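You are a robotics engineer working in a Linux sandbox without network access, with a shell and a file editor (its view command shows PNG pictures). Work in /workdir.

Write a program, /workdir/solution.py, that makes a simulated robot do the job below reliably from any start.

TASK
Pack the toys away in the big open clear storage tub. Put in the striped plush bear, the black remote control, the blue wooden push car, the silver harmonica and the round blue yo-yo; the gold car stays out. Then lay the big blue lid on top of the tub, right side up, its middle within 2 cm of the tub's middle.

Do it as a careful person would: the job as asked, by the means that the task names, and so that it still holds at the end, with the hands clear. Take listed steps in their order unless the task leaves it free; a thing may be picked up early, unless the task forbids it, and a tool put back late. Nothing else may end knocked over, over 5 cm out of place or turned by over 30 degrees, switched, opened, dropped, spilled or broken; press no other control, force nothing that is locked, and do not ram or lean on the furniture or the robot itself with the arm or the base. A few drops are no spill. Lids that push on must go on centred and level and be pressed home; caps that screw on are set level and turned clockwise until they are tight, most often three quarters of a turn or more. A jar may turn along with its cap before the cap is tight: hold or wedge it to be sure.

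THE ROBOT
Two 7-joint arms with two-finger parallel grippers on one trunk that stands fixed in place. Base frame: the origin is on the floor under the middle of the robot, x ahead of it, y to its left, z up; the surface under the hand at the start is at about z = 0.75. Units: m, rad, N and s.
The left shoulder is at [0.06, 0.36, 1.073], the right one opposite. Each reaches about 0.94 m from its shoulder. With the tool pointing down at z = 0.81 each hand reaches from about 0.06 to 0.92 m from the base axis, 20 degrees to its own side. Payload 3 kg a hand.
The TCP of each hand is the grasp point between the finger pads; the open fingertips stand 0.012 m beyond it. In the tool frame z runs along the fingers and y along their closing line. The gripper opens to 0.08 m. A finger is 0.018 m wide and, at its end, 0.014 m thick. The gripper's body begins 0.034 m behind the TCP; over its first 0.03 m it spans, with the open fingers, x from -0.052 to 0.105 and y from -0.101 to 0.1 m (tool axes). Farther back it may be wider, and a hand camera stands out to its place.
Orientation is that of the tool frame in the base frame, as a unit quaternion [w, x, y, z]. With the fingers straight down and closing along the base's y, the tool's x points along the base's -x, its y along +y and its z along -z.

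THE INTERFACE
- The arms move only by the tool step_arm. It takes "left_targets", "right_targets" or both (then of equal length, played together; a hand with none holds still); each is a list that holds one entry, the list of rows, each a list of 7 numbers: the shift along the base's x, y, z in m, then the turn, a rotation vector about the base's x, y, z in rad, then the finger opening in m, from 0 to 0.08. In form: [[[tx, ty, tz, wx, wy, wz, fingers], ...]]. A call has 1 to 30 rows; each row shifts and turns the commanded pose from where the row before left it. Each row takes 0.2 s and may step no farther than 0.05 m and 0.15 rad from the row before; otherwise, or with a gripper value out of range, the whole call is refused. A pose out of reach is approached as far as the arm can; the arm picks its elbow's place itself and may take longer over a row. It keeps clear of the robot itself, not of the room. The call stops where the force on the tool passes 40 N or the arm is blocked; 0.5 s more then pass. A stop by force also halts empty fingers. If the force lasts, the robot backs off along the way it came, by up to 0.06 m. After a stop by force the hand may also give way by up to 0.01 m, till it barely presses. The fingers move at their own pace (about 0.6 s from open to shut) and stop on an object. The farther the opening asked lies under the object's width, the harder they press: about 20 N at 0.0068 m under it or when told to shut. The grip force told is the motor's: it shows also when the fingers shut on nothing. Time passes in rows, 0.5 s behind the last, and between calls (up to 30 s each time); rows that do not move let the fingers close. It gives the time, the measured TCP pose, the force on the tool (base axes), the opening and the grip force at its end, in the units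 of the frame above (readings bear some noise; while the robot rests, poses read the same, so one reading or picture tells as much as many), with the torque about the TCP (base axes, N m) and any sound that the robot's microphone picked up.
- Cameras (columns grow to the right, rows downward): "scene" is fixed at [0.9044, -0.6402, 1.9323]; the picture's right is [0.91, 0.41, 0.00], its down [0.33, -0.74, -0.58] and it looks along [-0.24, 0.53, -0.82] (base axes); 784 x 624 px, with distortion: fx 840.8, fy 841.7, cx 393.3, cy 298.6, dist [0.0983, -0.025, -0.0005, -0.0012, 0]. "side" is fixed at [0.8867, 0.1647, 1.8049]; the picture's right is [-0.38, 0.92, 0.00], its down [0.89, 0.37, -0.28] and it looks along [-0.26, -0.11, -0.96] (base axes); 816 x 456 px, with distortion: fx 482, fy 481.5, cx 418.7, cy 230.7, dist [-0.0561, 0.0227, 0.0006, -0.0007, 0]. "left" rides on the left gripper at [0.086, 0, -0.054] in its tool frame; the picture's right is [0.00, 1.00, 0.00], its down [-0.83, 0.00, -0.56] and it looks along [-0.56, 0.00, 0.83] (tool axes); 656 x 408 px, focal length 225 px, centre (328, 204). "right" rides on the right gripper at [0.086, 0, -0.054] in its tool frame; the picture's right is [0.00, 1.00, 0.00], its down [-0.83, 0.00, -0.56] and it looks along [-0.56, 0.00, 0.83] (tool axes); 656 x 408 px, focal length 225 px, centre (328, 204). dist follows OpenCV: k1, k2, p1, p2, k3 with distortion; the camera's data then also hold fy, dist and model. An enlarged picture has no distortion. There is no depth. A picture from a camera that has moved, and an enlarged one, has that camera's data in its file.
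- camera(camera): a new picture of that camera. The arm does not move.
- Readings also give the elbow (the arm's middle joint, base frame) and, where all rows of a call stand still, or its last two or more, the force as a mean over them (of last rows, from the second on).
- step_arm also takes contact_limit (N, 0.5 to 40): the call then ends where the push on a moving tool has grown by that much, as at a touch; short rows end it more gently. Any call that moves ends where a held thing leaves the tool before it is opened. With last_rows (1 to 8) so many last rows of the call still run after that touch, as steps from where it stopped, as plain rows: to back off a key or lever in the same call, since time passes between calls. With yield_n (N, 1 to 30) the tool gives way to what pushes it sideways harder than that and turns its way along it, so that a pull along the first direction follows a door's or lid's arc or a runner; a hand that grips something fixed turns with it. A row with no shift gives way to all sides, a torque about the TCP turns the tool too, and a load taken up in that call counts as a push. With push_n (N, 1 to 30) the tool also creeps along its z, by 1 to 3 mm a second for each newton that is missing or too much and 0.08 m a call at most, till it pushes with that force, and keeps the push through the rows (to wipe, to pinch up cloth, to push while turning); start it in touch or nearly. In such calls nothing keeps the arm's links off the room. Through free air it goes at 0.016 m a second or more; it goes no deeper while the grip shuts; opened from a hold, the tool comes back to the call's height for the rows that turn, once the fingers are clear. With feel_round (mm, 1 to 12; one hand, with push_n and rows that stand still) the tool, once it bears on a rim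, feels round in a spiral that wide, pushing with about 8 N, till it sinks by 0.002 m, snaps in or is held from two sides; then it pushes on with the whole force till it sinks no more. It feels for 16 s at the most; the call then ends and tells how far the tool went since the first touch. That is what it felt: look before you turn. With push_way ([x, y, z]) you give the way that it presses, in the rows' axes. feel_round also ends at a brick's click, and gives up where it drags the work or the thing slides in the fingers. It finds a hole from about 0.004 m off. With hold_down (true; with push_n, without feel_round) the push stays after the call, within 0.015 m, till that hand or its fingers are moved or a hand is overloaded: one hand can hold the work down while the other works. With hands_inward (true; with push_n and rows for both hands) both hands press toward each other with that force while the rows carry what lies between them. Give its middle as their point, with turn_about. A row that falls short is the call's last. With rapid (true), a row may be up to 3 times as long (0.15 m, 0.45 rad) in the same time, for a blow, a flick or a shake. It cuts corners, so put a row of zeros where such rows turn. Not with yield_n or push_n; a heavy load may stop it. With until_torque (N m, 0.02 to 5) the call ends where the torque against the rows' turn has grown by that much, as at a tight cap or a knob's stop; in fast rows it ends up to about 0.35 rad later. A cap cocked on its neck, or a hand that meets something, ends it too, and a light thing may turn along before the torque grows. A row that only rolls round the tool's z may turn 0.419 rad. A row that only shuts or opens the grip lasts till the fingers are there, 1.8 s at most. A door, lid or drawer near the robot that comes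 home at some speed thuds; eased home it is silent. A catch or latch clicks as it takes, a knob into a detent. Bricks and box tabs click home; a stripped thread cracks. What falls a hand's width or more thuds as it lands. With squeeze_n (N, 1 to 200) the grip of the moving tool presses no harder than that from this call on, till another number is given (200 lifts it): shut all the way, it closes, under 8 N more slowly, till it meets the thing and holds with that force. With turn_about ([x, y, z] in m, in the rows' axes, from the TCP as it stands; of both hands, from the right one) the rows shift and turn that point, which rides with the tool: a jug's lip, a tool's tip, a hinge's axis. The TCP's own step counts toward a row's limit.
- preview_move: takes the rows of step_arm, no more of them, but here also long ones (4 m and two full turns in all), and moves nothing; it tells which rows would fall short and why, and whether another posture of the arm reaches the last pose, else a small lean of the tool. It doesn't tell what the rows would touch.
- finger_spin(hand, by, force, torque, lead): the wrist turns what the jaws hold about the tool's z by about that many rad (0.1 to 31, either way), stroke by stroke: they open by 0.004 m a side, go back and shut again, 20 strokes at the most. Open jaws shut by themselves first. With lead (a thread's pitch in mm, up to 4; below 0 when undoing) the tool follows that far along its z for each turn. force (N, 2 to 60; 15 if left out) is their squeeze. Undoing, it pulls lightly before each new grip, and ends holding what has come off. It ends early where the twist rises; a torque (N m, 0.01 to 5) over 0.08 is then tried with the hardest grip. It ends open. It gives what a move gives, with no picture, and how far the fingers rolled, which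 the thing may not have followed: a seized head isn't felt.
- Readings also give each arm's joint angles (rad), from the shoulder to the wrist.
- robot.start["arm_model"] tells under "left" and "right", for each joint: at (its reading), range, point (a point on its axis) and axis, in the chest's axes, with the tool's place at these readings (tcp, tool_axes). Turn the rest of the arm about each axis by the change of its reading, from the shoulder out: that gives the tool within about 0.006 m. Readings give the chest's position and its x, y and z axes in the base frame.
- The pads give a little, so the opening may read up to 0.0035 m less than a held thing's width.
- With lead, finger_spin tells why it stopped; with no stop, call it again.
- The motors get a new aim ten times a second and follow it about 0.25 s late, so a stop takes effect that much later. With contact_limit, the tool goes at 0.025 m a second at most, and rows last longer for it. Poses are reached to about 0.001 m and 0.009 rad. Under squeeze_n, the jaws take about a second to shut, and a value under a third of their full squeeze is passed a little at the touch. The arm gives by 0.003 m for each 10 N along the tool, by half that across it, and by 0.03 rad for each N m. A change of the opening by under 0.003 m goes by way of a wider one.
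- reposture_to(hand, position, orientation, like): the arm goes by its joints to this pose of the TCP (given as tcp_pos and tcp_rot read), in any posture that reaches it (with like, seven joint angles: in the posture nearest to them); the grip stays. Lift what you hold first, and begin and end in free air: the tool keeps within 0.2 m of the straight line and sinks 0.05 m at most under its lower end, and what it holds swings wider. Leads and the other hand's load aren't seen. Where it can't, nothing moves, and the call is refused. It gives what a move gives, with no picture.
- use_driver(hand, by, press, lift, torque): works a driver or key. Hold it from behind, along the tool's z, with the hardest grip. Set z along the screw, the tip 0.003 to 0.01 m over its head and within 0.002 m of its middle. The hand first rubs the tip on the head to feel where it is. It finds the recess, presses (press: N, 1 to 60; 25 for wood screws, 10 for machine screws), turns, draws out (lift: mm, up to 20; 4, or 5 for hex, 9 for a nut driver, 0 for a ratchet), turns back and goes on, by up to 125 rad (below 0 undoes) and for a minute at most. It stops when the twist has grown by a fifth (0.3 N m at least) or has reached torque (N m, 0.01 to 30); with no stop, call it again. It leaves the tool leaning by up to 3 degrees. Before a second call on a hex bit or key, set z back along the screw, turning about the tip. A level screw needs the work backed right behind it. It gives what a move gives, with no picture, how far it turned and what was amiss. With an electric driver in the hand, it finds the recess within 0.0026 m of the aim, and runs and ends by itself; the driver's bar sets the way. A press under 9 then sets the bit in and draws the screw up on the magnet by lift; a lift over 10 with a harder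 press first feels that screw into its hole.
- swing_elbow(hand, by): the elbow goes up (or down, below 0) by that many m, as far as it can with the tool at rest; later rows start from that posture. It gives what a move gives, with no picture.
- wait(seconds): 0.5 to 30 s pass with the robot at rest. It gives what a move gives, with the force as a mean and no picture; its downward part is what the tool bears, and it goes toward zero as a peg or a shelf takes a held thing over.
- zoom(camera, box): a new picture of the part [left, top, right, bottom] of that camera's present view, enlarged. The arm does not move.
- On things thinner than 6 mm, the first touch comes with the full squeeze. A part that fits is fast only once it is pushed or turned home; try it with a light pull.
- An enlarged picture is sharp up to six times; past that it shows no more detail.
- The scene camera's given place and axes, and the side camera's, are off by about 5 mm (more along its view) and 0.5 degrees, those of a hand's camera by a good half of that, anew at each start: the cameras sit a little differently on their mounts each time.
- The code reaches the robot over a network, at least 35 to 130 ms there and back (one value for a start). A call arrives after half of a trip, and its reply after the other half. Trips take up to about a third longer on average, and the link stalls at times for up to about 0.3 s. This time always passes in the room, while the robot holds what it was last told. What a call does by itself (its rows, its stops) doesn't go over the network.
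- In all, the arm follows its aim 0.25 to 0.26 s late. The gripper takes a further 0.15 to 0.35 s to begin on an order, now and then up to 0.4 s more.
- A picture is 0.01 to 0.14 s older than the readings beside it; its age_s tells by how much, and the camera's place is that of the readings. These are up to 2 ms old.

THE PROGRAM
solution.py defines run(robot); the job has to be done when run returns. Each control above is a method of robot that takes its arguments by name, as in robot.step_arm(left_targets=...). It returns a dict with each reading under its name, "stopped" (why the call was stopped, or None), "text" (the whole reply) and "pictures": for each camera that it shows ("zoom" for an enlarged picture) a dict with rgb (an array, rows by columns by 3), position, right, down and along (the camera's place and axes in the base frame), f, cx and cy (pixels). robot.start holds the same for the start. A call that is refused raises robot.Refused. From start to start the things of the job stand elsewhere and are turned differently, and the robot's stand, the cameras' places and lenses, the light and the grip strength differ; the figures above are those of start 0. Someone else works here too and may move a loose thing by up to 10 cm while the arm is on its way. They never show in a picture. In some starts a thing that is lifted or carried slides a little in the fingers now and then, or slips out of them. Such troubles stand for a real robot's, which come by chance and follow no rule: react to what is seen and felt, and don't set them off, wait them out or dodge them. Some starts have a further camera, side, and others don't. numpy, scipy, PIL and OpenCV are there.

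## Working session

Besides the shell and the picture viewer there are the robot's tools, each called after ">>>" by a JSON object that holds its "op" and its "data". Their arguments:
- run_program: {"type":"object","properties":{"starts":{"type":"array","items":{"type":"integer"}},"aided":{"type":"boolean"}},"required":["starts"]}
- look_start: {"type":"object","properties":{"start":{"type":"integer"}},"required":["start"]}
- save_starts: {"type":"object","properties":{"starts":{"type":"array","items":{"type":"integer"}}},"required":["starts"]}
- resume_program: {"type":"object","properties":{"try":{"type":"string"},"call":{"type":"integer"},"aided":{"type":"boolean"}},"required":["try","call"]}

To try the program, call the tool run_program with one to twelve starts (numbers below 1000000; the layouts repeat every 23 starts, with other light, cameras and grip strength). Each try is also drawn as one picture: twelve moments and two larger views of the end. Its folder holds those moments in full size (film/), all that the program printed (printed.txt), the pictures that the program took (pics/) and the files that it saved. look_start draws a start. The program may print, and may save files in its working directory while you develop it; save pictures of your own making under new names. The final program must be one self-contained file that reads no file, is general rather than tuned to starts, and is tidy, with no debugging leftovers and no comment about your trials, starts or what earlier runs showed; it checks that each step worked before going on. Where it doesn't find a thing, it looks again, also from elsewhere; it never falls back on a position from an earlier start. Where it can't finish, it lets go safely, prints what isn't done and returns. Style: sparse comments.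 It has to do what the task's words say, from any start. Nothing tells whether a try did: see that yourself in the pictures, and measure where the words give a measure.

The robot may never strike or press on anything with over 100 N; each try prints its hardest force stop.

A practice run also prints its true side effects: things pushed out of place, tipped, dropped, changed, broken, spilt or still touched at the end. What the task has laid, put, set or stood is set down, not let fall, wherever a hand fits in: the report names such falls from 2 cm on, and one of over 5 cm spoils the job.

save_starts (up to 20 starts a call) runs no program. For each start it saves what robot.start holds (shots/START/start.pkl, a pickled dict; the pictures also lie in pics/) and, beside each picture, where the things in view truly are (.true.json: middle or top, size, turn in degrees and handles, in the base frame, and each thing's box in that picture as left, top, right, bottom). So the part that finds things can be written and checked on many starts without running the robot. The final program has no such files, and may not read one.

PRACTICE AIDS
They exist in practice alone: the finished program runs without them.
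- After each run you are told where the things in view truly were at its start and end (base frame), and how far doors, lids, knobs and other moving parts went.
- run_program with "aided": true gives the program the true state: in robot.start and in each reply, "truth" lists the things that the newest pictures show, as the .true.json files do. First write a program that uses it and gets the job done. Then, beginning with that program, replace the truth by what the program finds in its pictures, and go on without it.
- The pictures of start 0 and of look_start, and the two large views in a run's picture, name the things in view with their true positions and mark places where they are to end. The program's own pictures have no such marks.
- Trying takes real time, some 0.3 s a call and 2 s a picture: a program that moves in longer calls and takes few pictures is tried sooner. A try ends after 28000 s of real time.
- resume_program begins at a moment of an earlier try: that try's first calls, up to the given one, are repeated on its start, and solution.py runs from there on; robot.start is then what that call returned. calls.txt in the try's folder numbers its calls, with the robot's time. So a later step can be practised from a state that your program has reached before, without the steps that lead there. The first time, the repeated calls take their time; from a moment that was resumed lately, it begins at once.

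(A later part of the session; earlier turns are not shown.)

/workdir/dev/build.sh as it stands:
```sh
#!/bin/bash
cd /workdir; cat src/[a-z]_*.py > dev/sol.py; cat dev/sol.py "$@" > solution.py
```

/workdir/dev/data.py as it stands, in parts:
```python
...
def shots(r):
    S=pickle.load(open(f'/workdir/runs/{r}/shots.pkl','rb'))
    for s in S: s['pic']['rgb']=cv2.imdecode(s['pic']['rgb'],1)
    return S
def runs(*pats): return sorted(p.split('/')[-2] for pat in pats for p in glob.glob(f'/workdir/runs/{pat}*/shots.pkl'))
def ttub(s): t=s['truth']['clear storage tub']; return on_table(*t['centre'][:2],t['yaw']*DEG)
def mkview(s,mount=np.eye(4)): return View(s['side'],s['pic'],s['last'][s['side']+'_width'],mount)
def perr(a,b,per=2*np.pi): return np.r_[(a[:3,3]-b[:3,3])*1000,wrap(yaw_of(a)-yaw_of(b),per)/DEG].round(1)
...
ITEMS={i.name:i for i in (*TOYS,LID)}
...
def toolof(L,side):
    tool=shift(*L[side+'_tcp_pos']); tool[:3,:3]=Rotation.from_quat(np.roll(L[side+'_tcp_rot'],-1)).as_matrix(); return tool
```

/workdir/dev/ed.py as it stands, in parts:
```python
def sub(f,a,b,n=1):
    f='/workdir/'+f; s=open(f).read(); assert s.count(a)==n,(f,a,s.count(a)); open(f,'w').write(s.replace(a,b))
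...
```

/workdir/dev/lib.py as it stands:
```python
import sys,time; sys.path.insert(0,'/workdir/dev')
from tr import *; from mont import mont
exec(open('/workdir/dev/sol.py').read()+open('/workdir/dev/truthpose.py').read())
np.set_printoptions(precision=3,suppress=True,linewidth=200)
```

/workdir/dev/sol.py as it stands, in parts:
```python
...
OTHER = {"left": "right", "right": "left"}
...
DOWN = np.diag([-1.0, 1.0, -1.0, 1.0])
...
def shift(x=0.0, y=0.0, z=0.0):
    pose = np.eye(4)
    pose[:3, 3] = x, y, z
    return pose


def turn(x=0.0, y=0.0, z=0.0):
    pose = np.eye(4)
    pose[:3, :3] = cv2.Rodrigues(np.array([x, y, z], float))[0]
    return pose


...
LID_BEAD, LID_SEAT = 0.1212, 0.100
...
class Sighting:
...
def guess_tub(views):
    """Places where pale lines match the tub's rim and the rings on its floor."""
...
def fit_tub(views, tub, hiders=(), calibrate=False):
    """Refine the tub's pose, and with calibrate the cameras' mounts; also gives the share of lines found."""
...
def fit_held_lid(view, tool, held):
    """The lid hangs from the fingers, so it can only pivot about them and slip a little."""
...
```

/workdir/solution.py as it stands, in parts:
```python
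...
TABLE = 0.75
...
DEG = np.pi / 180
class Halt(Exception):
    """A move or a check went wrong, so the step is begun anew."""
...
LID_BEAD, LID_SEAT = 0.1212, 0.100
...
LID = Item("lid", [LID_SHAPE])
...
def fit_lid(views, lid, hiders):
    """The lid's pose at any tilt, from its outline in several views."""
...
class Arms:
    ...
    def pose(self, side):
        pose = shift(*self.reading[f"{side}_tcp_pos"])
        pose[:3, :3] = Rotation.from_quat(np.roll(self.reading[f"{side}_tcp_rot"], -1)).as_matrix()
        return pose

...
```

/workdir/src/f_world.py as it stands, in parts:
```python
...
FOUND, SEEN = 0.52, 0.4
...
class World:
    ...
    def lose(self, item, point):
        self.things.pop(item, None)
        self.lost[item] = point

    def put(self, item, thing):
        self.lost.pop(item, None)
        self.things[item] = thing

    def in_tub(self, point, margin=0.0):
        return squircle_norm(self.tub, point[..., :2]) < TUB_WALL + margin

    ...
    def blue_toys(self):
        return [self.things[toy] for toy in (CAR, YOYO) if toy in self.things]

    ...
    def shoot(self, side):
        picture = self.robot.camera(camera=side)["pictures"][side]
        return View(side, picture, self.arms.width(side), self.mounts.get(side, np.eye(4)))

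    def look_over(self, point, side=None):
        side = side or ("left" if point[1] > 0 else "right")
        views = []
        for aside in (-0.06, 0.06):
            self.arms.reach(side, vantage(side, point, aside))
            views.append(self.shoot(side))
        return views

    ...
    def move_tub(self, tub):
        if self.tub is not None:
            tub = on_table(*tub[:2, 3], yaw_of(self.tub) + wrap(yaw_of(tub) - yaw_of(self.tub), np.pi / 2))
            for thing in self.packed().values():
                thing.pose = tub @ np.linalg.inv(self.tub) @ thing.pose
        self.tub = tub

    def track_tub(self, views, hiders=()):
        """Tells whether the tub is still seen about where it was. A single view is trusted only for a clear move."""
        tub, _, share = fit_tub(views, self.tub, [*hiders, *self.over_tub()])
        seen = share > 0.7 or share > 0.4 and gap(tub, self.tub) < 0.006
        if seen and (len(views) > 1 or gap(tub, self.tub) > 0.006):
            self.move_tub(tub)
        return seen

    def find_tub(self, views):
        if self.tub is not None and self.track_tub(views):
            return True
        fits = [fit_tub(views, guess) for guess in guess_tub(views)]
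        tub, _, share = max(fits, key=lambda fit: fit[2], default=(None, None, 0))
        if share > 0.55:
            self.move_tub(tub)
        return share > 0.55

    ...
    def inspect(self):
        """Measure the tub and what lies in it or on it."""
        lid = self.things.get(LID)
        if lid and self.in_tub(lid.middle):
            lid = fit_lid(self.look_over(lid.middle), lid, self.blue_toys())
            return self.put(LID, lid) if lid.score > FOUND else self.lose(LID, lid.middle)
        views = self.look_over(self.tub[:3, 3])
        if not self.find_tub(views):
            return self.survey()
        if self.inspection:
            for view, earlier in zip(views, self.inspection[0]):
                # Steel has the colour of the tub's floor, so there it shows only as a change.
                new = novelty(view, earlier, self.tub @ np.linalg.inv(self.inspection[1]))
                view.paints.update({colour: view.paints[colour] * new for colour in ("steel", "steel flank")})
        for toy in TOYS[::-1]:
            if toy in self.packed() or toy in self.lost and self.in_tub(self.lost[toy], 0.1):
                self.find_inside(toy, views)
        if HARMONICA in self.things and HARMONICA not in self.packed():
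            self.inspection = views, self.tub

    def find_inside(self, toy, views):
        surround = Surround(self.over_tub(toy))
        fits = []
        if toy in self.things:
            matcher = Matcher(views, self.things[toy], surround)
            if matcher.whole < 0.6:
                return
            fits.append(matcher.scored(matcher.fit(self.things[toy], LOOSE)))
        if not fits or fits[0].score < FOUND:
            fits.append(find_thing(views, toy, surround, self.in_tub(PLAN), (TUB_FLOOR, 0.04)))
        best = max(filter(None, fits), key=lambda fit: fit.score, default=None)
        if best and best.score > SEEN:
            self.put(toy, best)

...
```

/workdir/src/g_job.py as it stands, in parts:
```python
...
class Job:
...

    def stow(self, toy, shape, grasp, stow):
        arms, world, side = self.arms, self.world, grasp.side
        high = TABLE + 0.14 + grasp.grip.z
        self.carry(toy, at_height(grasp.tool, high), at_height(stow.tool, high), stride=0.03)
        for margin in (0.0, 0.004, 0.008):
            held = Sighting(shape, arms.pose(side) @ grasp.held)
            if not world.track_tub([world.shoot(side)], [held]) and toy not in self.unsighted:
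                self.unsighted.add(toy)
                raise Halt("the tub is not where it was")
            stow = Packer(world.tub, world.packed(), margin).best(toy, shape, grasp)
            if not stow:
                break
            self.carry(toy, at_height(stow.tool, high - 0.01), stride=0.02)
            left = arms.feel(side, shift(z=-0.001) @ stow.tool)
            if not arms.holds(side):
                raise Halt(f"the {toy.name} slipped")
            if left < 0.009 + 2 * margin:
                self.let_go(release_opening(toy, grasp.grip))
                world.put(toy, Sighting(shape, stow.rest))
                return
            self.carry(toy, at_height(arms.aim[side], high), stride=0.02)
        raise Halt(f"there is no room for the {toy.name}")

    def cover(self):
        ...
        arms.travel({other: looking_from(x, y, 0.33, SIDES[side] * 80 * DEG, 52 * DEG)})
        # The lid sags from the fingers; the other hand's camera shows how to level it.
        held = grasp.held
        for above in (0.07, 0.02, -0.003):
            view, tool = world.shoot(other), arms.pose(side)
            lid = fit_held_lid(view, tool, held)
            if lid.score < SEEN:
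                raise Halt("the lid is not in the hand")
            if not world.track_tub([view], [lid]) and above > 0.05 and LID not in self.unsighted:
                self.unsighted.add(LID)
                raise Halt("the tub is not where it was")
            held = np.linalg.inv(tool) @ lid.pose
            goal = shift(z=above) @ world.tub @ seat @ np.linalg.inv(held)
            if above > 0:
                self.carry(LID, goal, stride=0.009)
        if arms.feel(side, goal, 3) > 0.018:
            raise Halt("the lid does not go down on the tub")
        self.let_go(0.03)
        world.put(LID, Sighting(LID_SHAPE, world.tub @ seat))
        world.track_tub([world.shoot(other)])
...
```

```bash
cd /workdir && ls runs | tail -12; cat dev/aid2.py
```

```text
018_start116
018_start99
019_start109
020_start109
020_start122
020_start131
020_start132
020_start137
020_start154
021_start16
021_start22
021_start8


import pickle, time, traceback
np.set_printoptions(precision=3, suppress=True, linewidth=200)
NAMES[LID] = 'blue tub lid'
def fmt(x):
    if isinstance(x, (float, np.floating)): return '%.3f' % x
    if isinstance(x, tuple): return '(' + ' '.join(map(fmt, x)) + ')'
    return str(x)
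LOG = []
def log(*a): LOG.append('[%d/%d] ' % (Spy.n, len(SHOTS)) + ' '.join(map(fmt, a)))
TRUTH, SHOTS = {}, []
WATCH = [*NAMES.values(), 'clear storage tub', 'gold toy car']
class Spy:
    n = 0
    def __init__(s, r): s.r = r; s.start = r.start; s.Refused = r.Refused; s.note(r.start)
    def note(s, o):
        for t in o.get('truth') or ():
            old = TRUTH.get(t['name'])
            if old and t['name'] in WATCH and 'left_width' in o:
                d = np.subtract(t['centre'], old['centre'])
                if np.linalg.norm(d) > 0.004 and (o['left_gripper_force'] < 3 and o['right_gripper_force'] < 3 or t['name'] in WATCH[-2:]): log('   t %.0f %s moved' % (o['clock'], t['name']), d, 'tilt', t.get('tilt'))
            TRUTH[t['name']] = t
        if o.get('stopped') and 'as much as was asked' not in o['stopped']: log('   STOP', o['stopped'][:160])
        return o
    def __getattr__(s, k):
        def f(**a):
            Spy.n += 1
            try: o = s.note(getattr(s.r, k)(**a))
            except s.Refused as e: log('   REFUSED', k, str(e)[:200]); raise
            if k == 'reposture_to': log('   reposture', a['hand'], np.array(a['like']), np.array(o[a['hand'] + '_joint angles']))
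            return o
        return f
def terr(item, th):
    t = TRUTH.get(NAMES[item])
    if not t: return ''
    h = {BEAR: 0.03, CAR: 0.0353}.get(item, th.shape.height / 2) if th.shape is item.shapes[0] else th.shape.height / 2
    e = (apply(th.pose, [0, 0, h]) - t['centre']) * 1000
    dy = wrap(yaw_of(th.pose) - yaw_of(true_pose(t)), th.shape.period * DEG or 1e-6) / DEG
    return '%s%s e%s y%.0f t%.0f/%s s%.2f' % (item.name.split()[-1][:4], item.shapes.index(th.shape) or '', e.round().astype(int), dy, th.tilt / DEG, t.get('tilt'), th.score)
def tuberr(w):
    t = TRUTH.get('clear storage tub')
    return t and 'tub e%s y%.0f' % (((w.tub[:2, 3] - t['centre'][:2]) * 1000).round().astype(int), wrap(yaw_of(w.tub) / DEG - t['yaw'], 90))
def hook(cls, name, after=None, before=None):
    f = getattr(cls, name) if cls else globals()[name]
    def g(*a, **k):
        before and before(*a, **k)
        r = f(*a, **k)
        after and after(r, *a, **k)
        return r
    setattr(cls, name, g) if cls else globals().__setitem__(name, g)
def shot(v, w, side):
    tag = '/'.join(f.name for f in traceback.extract_stack()[-7:-2] if f.name != 'g')
    p = dict(rgb=cv2.imencode('.png', v.rgb)[1], f=v.f, cx=v.centre[0] + .5, cy=v.centre[1] + .5, position=v.given[:3, 3], right=v.given[:3, 0], down=v.given[:3, 1], along=v.given[:3, 2])
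    SHOTS.append(dict(tag=tag, side=side, pic=p, truth=dict(TRUTH), mounts=w.mounts, tub=w.tub, things={i.name: (i.shapes.index(t.shape), t.pose) for i, t in w.things.items()}, lost={i.name: p for i, p in w.lost.items()}, last={k: x for k, x in w.arms.reading.items() if k not in ('pictures', 'truth', 'text')}))
hook(World, 'shoot', shot)
hook(World, 'survey', lambda r, w: log('survey', tuberr(w), *[terr(i, t) for i, t in w.things.items()]))
hook(World, 'inspect', lambda r, w: log('inspect', tuberr(w), *[terr(i, t) for i, t in w.things.items() if w.in_tub(t.middle)]))
hook(World, 'find', lambda r, w, i, v: len(v) < 4 and log('find', terr(i, w.things[i]) if r else 'FAILED'))
hook(World, 'recheck', lambda r, w, i, s: log('  recheck', terr(i, r), 'drift', drift(w.things[i], r)))
hook(World, 'track_tub', lambda r, w, v, h=(): (h or not r) and log('  track', r, tuberr(w)))
hook(Job, 'take', lambda r, j, i, g: log('  width', j.arms.width(g.side)), lambda j, i, g: log('TAKE', i.name, g.side, 'cost', g.cost, 'grip', (g.grip.x, g.grip.angle, g.grip.risk), 'lean', (lean_and_yaw(g.side, g.tool)[0][:2] / DEG).round()))
hook(Job, 'draw', None, lambda j, t, g, m, l: log('  DRAW', m, l))
hook(Job, 'stow', None, lambda j, t, sh, g, s: log('  stow fall', s.fall, 'cost', s.cost))
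hook(Arms, 'feel', lambda r, *a: r > 0.003 and log('  feel left', r))
hook(Halt, '__init__', lambda r, h, m: log('HALT', m[:100]))
hook(None, 'fit_held_lid', lambda r, *a: log('  held', terr(LID, r)))
_run = run
def run(robot):
    t = time.process_time()
    try: _run(Spy(robot))
    finally:
        pickle.dump(SHOTS, open('shots.pkl', 'wb')); log('cpu', time.process_time() - t)
        open('log.txt', 'w').write('\n'.join(LOG) + '\n')
```

```bash
cd /workdir && grep -n "DROPPED\|RESULT\|GAVE" runs/021_start8/log.txt; n=$(grep -n "RESULT" runs/021_start8/log.txt | tail -1 | cut -d: -f1); sed -n "$((n-25)),$((n+40))p" runs/021_start8/log.txt | cut -c1-190
```

```text
8:[32/15] DROPPED 0.160 [0.433 0.009 0.814] 27
24:[66/27] RESULT [0.    0.    0.053] 0 1
31:[78/30] DROPPED 0.210 [0.489 0.23  0.857] 0
34:[86/34] RESULT [0.    0.    0.053] 0 0
42:[97/37] DROPPED 0.120 [0.427 0.008 0.815] 27
62:[137/49] RESULT [0.    0.    0.053] 0 1
70:[147/52] DROPPED 0.070 [0.441 0.221 0.857] 0
217:[459/147] GAVE UP
[92/36]   recheck lid e[ 0 -1 -1] y-0 t0/0 s0.94 drift 0.005
[93/36]   width 0.016
[94/36]    t 194 clear storage tub moved [ 0.002 -0.005  0.   ] tilt 0
[95/36]    t 195 blue tub lid moved [-0.019 -0.085 -0.111] tilt 29
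[96/36]    t 197 blue tub lid moved [-0.002 -0.016 -0.006] tilt 27
[97/37] DROPPED 0.120 [0.427 0.008 0.815] 27
[99/37]    reposture right [ 0.764 -0.018  0.     2.288  0.     0.867 -2.231] [ 0.358 -0.021  0.405  2.29   0.01   0.866 -2.241]
[104/38]    reposture left [0.662 0.226 0.    1.824 0.    1.547 0.119] [0.642 0.223 0.028 1.827 0.035 1.545 0.096]
[106/39] find lid e[2 2 1] y1 t27/27 s0.95
[110/41] inspect tub e[-1  0] y-0
[110/41] TAKE lid left cost 1.937 grip (0.000 0.000 0.000) lean [15. -2.]
[112/42]   recheck lid e[1 2 1] y-0 t27/27 s0.96 drift 0.005
[115/43]   recheck lid e[1 3 1] y1 t27/27 s0.88 drift 0.003
[116/43]   width 0.015
[120/44]   held lid e[ 0 -1  1] y-1 t13/11 s0.89
[120/44]   track True tub e[-1  0] y-0
[122/45]   held lid e[0 2 2] y1 t1/2 s0.83
[122/45]   track True tub e[-1  0] y-0
[124/46]   held lid e[ 1 -2  1] y-1 t2/3 s0.93
[124/46]   track True tub e[-1  0] y-0
[125/46]   feel left 0.006
[126/46]    t 257 blue tub lid moved [ 0.002 -0.001 -0.005] tilt 0
[130/47]    reposture right [ 0.679 -0.017  0.     2.22   0.     0.704 -0.64 ] [ 0.723 -0.019 -0.003  2.213  0.293  0.723 -0.874]
[135/48]    reposture left [0.4   0.201 0.    1.867 0.    1.531 0.121] [0.372 0.202 0.038 1.864 0.037 1.536 0.098]
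[137/49] inspect tub e[-2  0] y-0 lid e[ 0  1 -1] y-0 t1/0 s0.95
[137/49] RESULT [0.    0.    0.053] 0 1
[137/49] TAKE lid left cost -0.363 grip (0.000 0.000 0.000) lean [-1. -0.]
[139/50]   recheck lid e[-1  1 -1] y-1 t1/0 s0.96 drift 0.002
[142/51]   recheck lid e[-1  1 -1] y-0 t1/0 s0.90 drift 0.001
[143/51]   width 0.016
[144/51]    t 294 clear storage tub moved [-0.036 -0.04   0.062] tilt 21
[145/51]    t 295 clear storage tub moved [-0.015  0.035 -0.062] tilt 0
[145/51]    t 295 blue tub lid moved [-0.021  0.054 -0.058] tilt 0
[147/52] DROPPED 0.070 [0.441 0.221 0.857] 0
[151/54] find lid e[ 0  0 -1] y-1 t0/0 s0.94
[155/56] inspect tub e[49  2] y-17 lid e[ 0  1 -1] y0 t0/0 s0.95
[155/56] TAKE lid left cost 0.388 grip (0.000 0.000 0.000) lean [0. 0.]
[157/57]   recheck lid e[ 1  2 -1] y-2 t0/0 s0.92 drift 0.005
[160/58]   recheck lid e[ 1  2 -1] y-1 t0/0 s0.85 drift 0.001
[161/58]   width 0.016
[162/58]    t 325 clear storage tub moved [0.074 0.001 0.06 ] tilt 21
[164/58]    reposture right [-0.48  -0.094  0.     2.153  0.     1.081 -0.476] [-0.457 -0.094 -0.023  2.152  0.     1.082 -0.478]
[166/59]   held lid e[1 0 0] y-0 t22/21 s0.85
[166/59]   track False tub e[-28  -2] y-0
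[166/59] HALT the tub is not where it was
[168/59]    reposture right [ 0.674 -0.017  0.     2.22   0.     0.708 -0.648] [ 0.864 -0.019 -0.15   2.213  0.291  0.728 -0.883]
[171/59]    t 345 clear storage tub moved [-0.057  0.006 -0.036] tilt 17
[173/59]    t 350 clear storage tub moved [-0.018 -0.007 -0.021] tilt 1
[173/59]   feel left 0.010
[179/61] find lid e[-1  2  0] y0 t1/0 s0.93
[183/63] inspect tub e[47 -1] y-16 lid e[ 0  1 -1] y1 t0/0 s0.95
[183/63] TAKE lid left cost 1.967 grip (0.000 0.000 0.000) lean [0. 0.]
[185/64]   recheck lid e[-1  1 -1] y-1 t0/0 s0.95 drift 0.004
[188/65]   recheck lid e[-1  1 -1] y0 t0/0 s0.92 drift 0.002
[189/65]   width 0.015
[190/65]    t 381 clear storage tub moved [-0.001 -0.005  0.   ] tilt 0
[190/65]    STOP stopped in row 9 (left hand): the held thing left the tool; the commanded pose is now the measured one
[190/65] HALT stopped in row 9 (left hand): the held thing left the tool; the commanded pose is now the measured o
[198/67] find lid e[ 0  1 -1] y0 t0/0 s0.95
[202/69] inspect tub e[49  1] y-13 lid e[ 0  1 -1] y0 t0/0 s0.95
[202/69] TAKE lid left cost 1.736 grip (0.000 0.000 0.000) lean [-11.  -3.]
[204/70]   recheck lid e[ 0  0 -1] y-2 t0/0 s0.95 drift 0.007
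[207/71]   recheck lid e[ 0  2 -1] y-2 t0/0 s0.89 drift 0.002
[208/71]   width 0.015
[209/71]    t 412 clear storage tub moved [ 0.    -0.005  0.   ] tilt 0
[209/71]    STOP stopped in row 12 (left hand): the held thing left the tool; the commanded pose is now the measured one
```

```bash
cd /workdir && cat dev/data.py dev/ed.py; grep -h "tub moved" runs/01[2-9]*/log.txt runs/020*/log.txt | awk '{$1="";print}' | head -30
```

```text
from lib import *
def shots(r):
    S=pickle.load(open(f'/workdir/runs/{r}/shots.pkl','rb'))
    for s in S: s['pic']['rgb']=cv2.imdecode(s['pic']['rgb'],1)
    return S
def runs(*pats): return sorted(p.split('/')[-2] for pat in pats for p in glob.glob(f'/workdir/runs/{pat}*/shots.pkl'))
def ttub(s): t=s['truth']['clear storage tub']; return on_table(*t['centre'][:2],t['yaw']*DEG)
def mkview(s,mount=np.eye(4)): return View(s['side'],s['pic'],s['last'][s['side']+'_width'],mount)
def perr(a,b,per=2*np.pi): return np.r_[(a[:3,3]-b[:3,3])*1000,wrap(yaw_of(a)-yaw_of(b),per)/DEG].round(1)
MOUNTS=pickle.load(open('/workdir/dev/mounts.pkl','rb'))
def outline(im,v,th,k=1,col=(0,255,0)):
    for p in th.shape.parts:
        h=cv2.convexHull(np.rint(((v.project(apply(th.pose,p.skin))+.5)*k-.5)*16).astype(np.int32)); cv2.polylines(im,[h],True,col,1,cv2.LINE_AA,4)
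def crop(v,things,size=400,gain=1.5,pad=1.25):
    P=v.project(apply(things[0].pose,things[0].shape.skin)); c=(P.min(0)+P.max(0))/2; k=size/(np.ptp(P,axis=0).max()*pad)
    k=min(k,5); im=cv2.resize((255*(v.rgb/255.)**(1/gain)).astype(np.uint8),None,fx=k,fy=k,interpolation=cv2.INTER_CUBIC)
    for th,col in zip(things,[(0,255,0),(255,0,0),(0,255,255),(255,0,255),(255,255,0)]): outline(im,v,th,k,col)
    return cv2.getRectSubPix(im,(size,size),tuple(map(float,c*k)))
ITEMS={i.name:i for i in (*TOYS,LID)}
def world_at(r,idx):
    S=shots(r); MM=pickle.load(open('/workdir/dev/m13.pkl','rb')); w=World(None,None); w.mounts=MM.get(r) or S[-1]['mounts']
    things=lambda s:{ITEMS[n]:Sighting(ITEMS[n].shapes[k],p) for n,(k,p) in s['things'].items()}
    s=next(s for s in S if 'inspect' in s['tag'])
    w.clutter=map_clutter([mkview(x,w.mounts[x['side']]) for x in S[:8]],[*things(s).values(),Sighting(TUB,s['tub'])])
    w.things,w.tub=things(S[idx]),S[idx]['tub']
    return w,S
def gs(g): return '%s c%.1f x%.3f z%.3f r%.1f op%.3f lean%s'%(g.side,g.cost,g.grip.x,g.grip.z,g.grip.risk,g.opening,(lean_and_yaw(g.side,g.tool)[0][:2]/DEG).round())
def relief_im(cl,truth):
    im=cv2.applyColorMap(np.clip(cl.z/0.08*255,0,255).astype(np.uint8),cv2.COLORMAP_JET)[:,:,::-1].copy()
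    for n,t in truth.items():
        if 'size' in t and 'yaw' in t:
            box=apply(on_table(*t['centre'][:2],t['yaw']*DEG),np.array([(1,1,0),(1,-1,0),(-1,-1,0),(-1,1,0)])*np.array(t['size'])/2)
            cv2.polylines(im,[np.rint((box[:,:2]-CORNER)/CELL)[:,::-1].astype(np.int32)],True,(255,255,255))
    return im[100:520,150:900][::-1,::-1]
AM=start(0)['arm_model']
def fk(side,q):
    M=AM[side]; T=shift(z=1.073); P=[];A=[]
    for at,p,a,x in zip(M['at'],M['point'],M['axis'],q):
        P.append(apply(T,p)); A.append(T[:3,:3]@a); T=T@shift(*p)@turn(*np.array(a)*(x-at))@shift(*-np.array(p))
    return np.array(P),np.array(A),apply(T,M['tcp'])
def toolof(L,side):
    tool=shift(*L[side+'_tcp_pos']); tool[:3,:3]=Rotation.from_quat(np.roll(L[side+'_tcp_rot'],-1)).as_matrix(); return tool
def sub(f,a,b,n=1):
    f='/workdir/'+f; s=open(f).read(); assert s.count(a)==n,(f,a,s.count(a)); open(f,'w').write(s.replace(a,b))
def between(f,a,b,new):
    f='/workdir/'+f; s=open(f).read(); i=s.index(a); j=s.index(b,i+1) if b else len(s); open(f,'w').write(s[:i]+new+s[j:])
 t 411 clear storage tub moved [0.002 0.004 0. ] tilt 0
 t 567 clear storage tub moved [-0.008 0. 0. ] tilt 0
 t 327 clear storage tub moved [-0.011 0.008 0. ] tilt 0
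 t 287 clear storage tub moved [-0.006 0.005 0. ] tilt 0
 t 483 clear storage tub moved [-0.109 0.012 0. ] tilt 0
 t 96 clear storage tub moved [0.001 0.005 0. ] tilt 0
 t 101 clear storage tub moved [ 0. -0.004 0. ] tilt 0
 t 101 clear storage tub moved [ 0.002 -0.005 0. ] tilt 0
 t 475 clear storage tub moved [-0.003 0.006 0. ] tilt 0
```

```bash
cd /workdir && dev/build.sh && cat > /tmp/d11.py <<'E'
import sys; sys.path.insert(0,'/workdir/dev')
from data import *
for r in runs('016','018','020'):
    S=shots(r)
    cs=[s for s in S if s['tag'].endswith('cover')]
    if not cs: continue
    s=cs[0]; v=mkview(s,s['mounts'][s['side']])
    side=OTHER[s['side']]; tool=toolof(s['last'],side)
    best=None
    for ht in (0,np.pi):
        pinch=shift(0,LID_BEAD,.017)@turn(z=ht)@DOWN
        l=fit_held_lid(v,tool,np.linalg.inv(pinch)); best=l if best is None or l.score>best.score else best
    th=[Sighting(ITEMS[n].shapes[k],p) for n,(k,p) in s['things'].items()]
    out=[]
    for g in guess_tub([v]):
        t,_,sh=fit_tub([v],g,[best]); out.append((round(sh,2),perr(t,ttub(s),np.pi/2)[[0,1,3]].tolist()))
    print(r,out)
E
python /tmp/d11.py
```

```text
016_start12 [(np.float64(0.81), [-0.1, 0.0, 0.1]), (np.float64(0.66), [0.4, -25.6, 42.0]), (np.float64(0.51), [-47.9, 60.8, -17.3])]
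016_start22 [(np.float64(0.81), [-0.9, -1.3, -0.0]), (np.float64(0.48), [-4.1, -28.2, 33.5]), (np.float64(0.59), [-72.1, 24.7, -6.5])]
016_start45 [(np.float64(0.84), [-0.8, -0.9, -0.0]), (np.float64(0.48), [27.2, 9.3, -33.2]), (np.float64(0.35), [-20.2, 76.1, -8.9])]
016_start62 [(np.float64(0.86), [0.2, 1.8, 0.2]), (np.float64(0.45), [-9.9, -25.1, -22.8]), (np.float64(0.4), [-33.7, -18.5, 6.2])]
016_start80 [(np.float64(0.86), [0.1, 0.0, -0.3]), (np.float64(0.49), [-26.6, 104.8, -8.9]), (np.float64(0.33), [-75.7, 206.6, -27.9])]
016_start84 [(np.float64(0.85), [-0.6, 0.3, -0.5]), (np.float64(0.55), [7.7, 32.8, -22.9]), (np.float64(0.41), [-92.2, -60.3, -2.4])]
016_start85 [(np.float64(0.83), [-0.4, -0.4, 0.1]), (np.float64(0.6), [-18.0, 15.0, 28.1]), (np.float64(0.46), [25.1, 4.5, -34.9])]
016_start87 [(np.float64(0.79), [-2.4, 2.3, 4.3]), (np.float64(0.51), [-15.3, -38.9, 21.0]), (np.float64(0.56), [-29.6, 13.0, 22.1])]
018_start105 [(np.float64(0.83), [-0.4, 0.1, -0.1]), (np.float64(0.44), [-25.9, -13.6, -23.7]), (np.float64(0.46), [35.9, -10.6, 44.5])]
018_start106 [(np.float64(0.72), [-1.1, -3.3, -3.8]), (np.float64(0.38), [-0.5, 102.1, -19.9]), (np.float64(0.49), [40.0, 19.6, 23.0])]
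018_start107 [(np.float64(0.85), [0.5, -0.1, 0.0]), (np.float64(0.55), [5.5, 29.1, -19.7]), (np.float64(0.41), [83.3, -63.6, -15.3])]
018_start109 [(np.float64(0.75), [-0.6, -2.0, -3.9]), (np.float64(0.26), [-26.8, 91.0, 7.1]), (np.float64(0.34), [-6.5, -46.7, -36.0])]
018_start112 [(np.float64(0.84), [-1.4, 0.1, 0.7]), (np.float64(0.45), [37.3, -47.2, -13.7]), (np.float64(0.52), [17.5, -51.4, -2.3])]
018_start113 [(np.float64(0.6), [-0.7, -0.7, -0.2]), (np.float64(0.38), [-23.7, 97.3, -1.3]), (np.float64(0.4), [9.2, -32.0, 3.4])]
018_start116 [(np.float64(0.84), [0.5, 0.4, -0.0]), (np.float64(0.5), [-31.3, 36.3, -26.6]), (np.float64(0.55), [9.3, -32.1, 4.9])]
018_start99 [(np.float64(0.84), [-0.5, 0.1, 0.5]), (np.float64(0.42), [26.2, 7.7, 32.2]), (np.float64(0.44), [-61.0, 97.0, -28.1])]
020_start109 [(np.float64(0.85), [-0.5, -0.2, -0.1]), (np.float64(0.42), [-75.5, -48.0, 2.4]), (np.float64(0.4), [-32.8, -85.0, -12.2])]
020_start122 [(np.float64(0.83), [-0.5, 0.5, 0.6]), (np.float64(0.45), [-26.4, -10.0, -31.9]), (np.float64(0.43), [38.3, -7.4, -16.5])]
020_start131 [(np.float64(0.86), [-0.9, 0.4, -0.4]), (np.float64(0.34), [-3.8, -33.4, 5.0]), (np.float64(0.0), [-52.0, 162.0, -1.0])]
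020_start132 [(np.float64(0.88), [-0.6, -0.8, -0.5]), (np.float64(0.47), [-33.1, 106.7, 7.8]), (np.float64(0.42), [2.3, -35.2, 6.3])]
020_start137 [(np.float64(0.85), [0.3, 0.4, -0.3]), (np.float64(0.46), [-21.7, 111.9, -12.3]), (np.float64(0.45), [-26.9, -31.7, -14.5])]
```

```bash
cd /workdir && cat > /tmp/p.py <<'E'
import sys; sys.path.insert(0,'/workdir/dev')
from ed import *
sub('src/f_world.py','''    def find_tub(self, views):
        if self.tub is not None and self.track_tub(views):
            return True
        fits = [fit_tub(views, guess) for guess in guess_tub(views)]''','''    def find_tub(self, views, hiders=()):
        if self.tub is not None and self.track_tub(views, hiders):
            return True
        fits = [fit_tub(views, guess, hiders) for guess in guess_tub(views)]''')
sub('src/f_world.py','''        if lid and self.in_tub(lid.middle):
            lid = fit_lid(self.look_over(lid.middle), lid, self.blue_toys())
            return self.put(LID, lid) if lid.score > FOUND else self.lose(LID, lid.middle)
''','''        if lid and (self.in_tub(lid.middle) or lid.bottom > TABLE + 0.07):
            return self.inspect_lid(lid)
''')
sub('src/f_world.py','''    def find_inside(self, toy, views):''','''    def inspect_lid(self, lid):
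        lid = fit_lid(self.look_over(lid.middle), lid, self.blue_toys())
        if lid.score < FOUND:
            return self.lose(LID, lid.middle)
        self.put(LID, lid)
        # The lid lies this low only with the rim in its groove, and then it shows where the tub is.
        if lid.tilt < 2 * DEG and abs(lid.pose[2, 3] - TABLE - LID_SEAT) < 0.003:
            self.move_tub(lid.pose)

    def find_inside(self, toy, views):''')
sub('src/g_job.py','''            if not world.track_tub([world.shoot(side)], [held]) and toy not in self.unsighted:
                self.unsighted.add(toy)
                raise Halt("the tub is not where it was")
''','''            if not world.track_tub([world.shoot(side)], [held]):
                self.doubt_tub(toy)
''')
sub('src/g_job.py','''            if not world.track_tub([view], [lid]) and above > 0.05 and LID not in self.unsighted:
                self.unsighted.add(LID)
                raise Halt("the tub is not where it was")
''','''            if above < 0.05:
                world.track_tub([view], [lid])
            elif not world.find_tub([view], [lid]):
                self.doubt_tub(LID)
''')
sub('src/g_job.py','''    def stow(self, toy, shape, grasp, stow):''','''    def doubt_tub(self, item):
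        """What is held can hide the tub, so put it down for a proper look, but only once."""
        if item not in self.unsighted:
            self.unsighted.add(item)
            raise Halt("the tub is not where it was")

    def stow(self, toy, shape, grasp, stow):''')
E
python /tmp/p.py && dev/build.sh && python -m pyflakes solution.py 2>&1 | head; python -c "
import ast,re
s=open('/workdir/solution.py').read(); t=ast.parse(s)
names=set()
for n in ast.walk(t):
    if isinstance(n,(ast.FunctionDef,ast.ClassDef)): names.add(n.name)
    if isinstance(n,ast.Name) and isinstance(n.ctx,ast.Store): names.add(n.id)
    if isinstance(n,ast.Attribute) and isinstance(n.ctx,ast.Store): names.add(n.attr)
    if isinstance(n,ast.arg): names.add(n.arg)
    if isinstance(n,ast.alias): names.add(n.asname or n.name)
print([n for n in names if len(re.findall(r'\b'+n+r'\b',s))<2]); print(max(map(len,s.splitlines())), len(s.splitlines()))
"; grep -n "truth\|open(\|pickle\|print" solution.py; grep -h "inspect.*lid" runs/01[6-9]*/log.txt runs/02*/log.txt | sed 's/.*lid e/lid e/' | sort | uniq -c | sort -rn | head -40
```

```text
python3.13: No module named pyflakes
['__or__', 'run']
131 1672
1669:        print(f"Stopped, because {trouble}. Not in place:", ", ".join(item.name for item in job.undone()))
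      3 lid e[0 0 0] y-0 t0/0 s0.96
      2 lid e[0 1 0] y0 t0/0 s0.96
      2 lid e[ 0  1 -1] y0 t0/0 s0.95
      2 lid e[ 0  1 -1] y-0 t1/0 s0.95
      1 lid e[1 1 0] y1 t0/0 s0.84
      1 lid e[1 0 0] y0 t1/0 s0.97
      1 lid e[1 0 0] y-1 t0/0 s0.96
      1 lid e[1 0 0] y-1 t0/0 s0.95
      1 lid e[1 0 0] y-0 t1/0 s0.95
      1 lid e[1 0 0] y-0 t0/0 s0.95
      1 lid e[0 1 1] y0 t1/0 s0.96
      1 lid e[0 1 0] y0 t1/0 s0.96
      1 lid e[0 1 0] y0 t0/0 s0.95
      1 lid e[0 1 0] y0 t0/0 s0.89
      1 lid e[0 0 1] y-1 t1/0 s0.84
      1 lid e[0 0 1] y-1 t0/0 s0.96
      1 lid e[0 0 0] y1 t0/0 s0.91
      1 lid e[0 0 0] y0 t1/0 s0.96
      1 lid e[0 0 0] y0 t0/0 s0.96
      1 lid e[0 0 0] y0 t0/0 s0.93
      1 lid e[0 0 0] y-1 t1/1 s0.96
      1 lid e[0 0 0] y-0 t0/0 s0.89
      1 lid e[-1 -1  0] y-1 t1/0 s0.97
      1 lid e[-1  1  1] y0 t0/0 s0.94
      1 lid e[-1  1  1] y-0 t1/0 s0.97
      1 lid e[-1  0  0] y1 t0/0 s0.84
      1 lid e[ 2 -1  1] y-0 t1/0 s0.96
      1 lid e[ 1 -2  1] y-1 t1/0 s0.95
      1 lid e[ 1 -1  0] y0 t1/0 s0.97
      1 lid e[ 1  1 -1] y-0 t1/0 s0.95
      1 lid e[ 0 -2  1] y1 t1/0 s0.95
      1 lid e[ 0 -1  0] y-0 t1/0 s0.97
      1 lid e[ 0 -1  0] y-0 t0/0 s0.96
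      1 lid e[ 0 -1  0] y-0 t0/0 s0.75
      1 lid e[ 0  2 -1] y0 t1/0 s0.95
      1 lid e[ 0  1 -1] y1 t0/0 s0.95
      1 lid e[ 0  1 -1] y0 t1/0 s0.95
      1 lid e[ 0  0 -1] y0 t0/0 s0.96
      1 lid e[ 0  0 -1] y0 t0/0 s0.95
      1 lid e[ 0  0 -1] y-0 t1/0 s0.95
```

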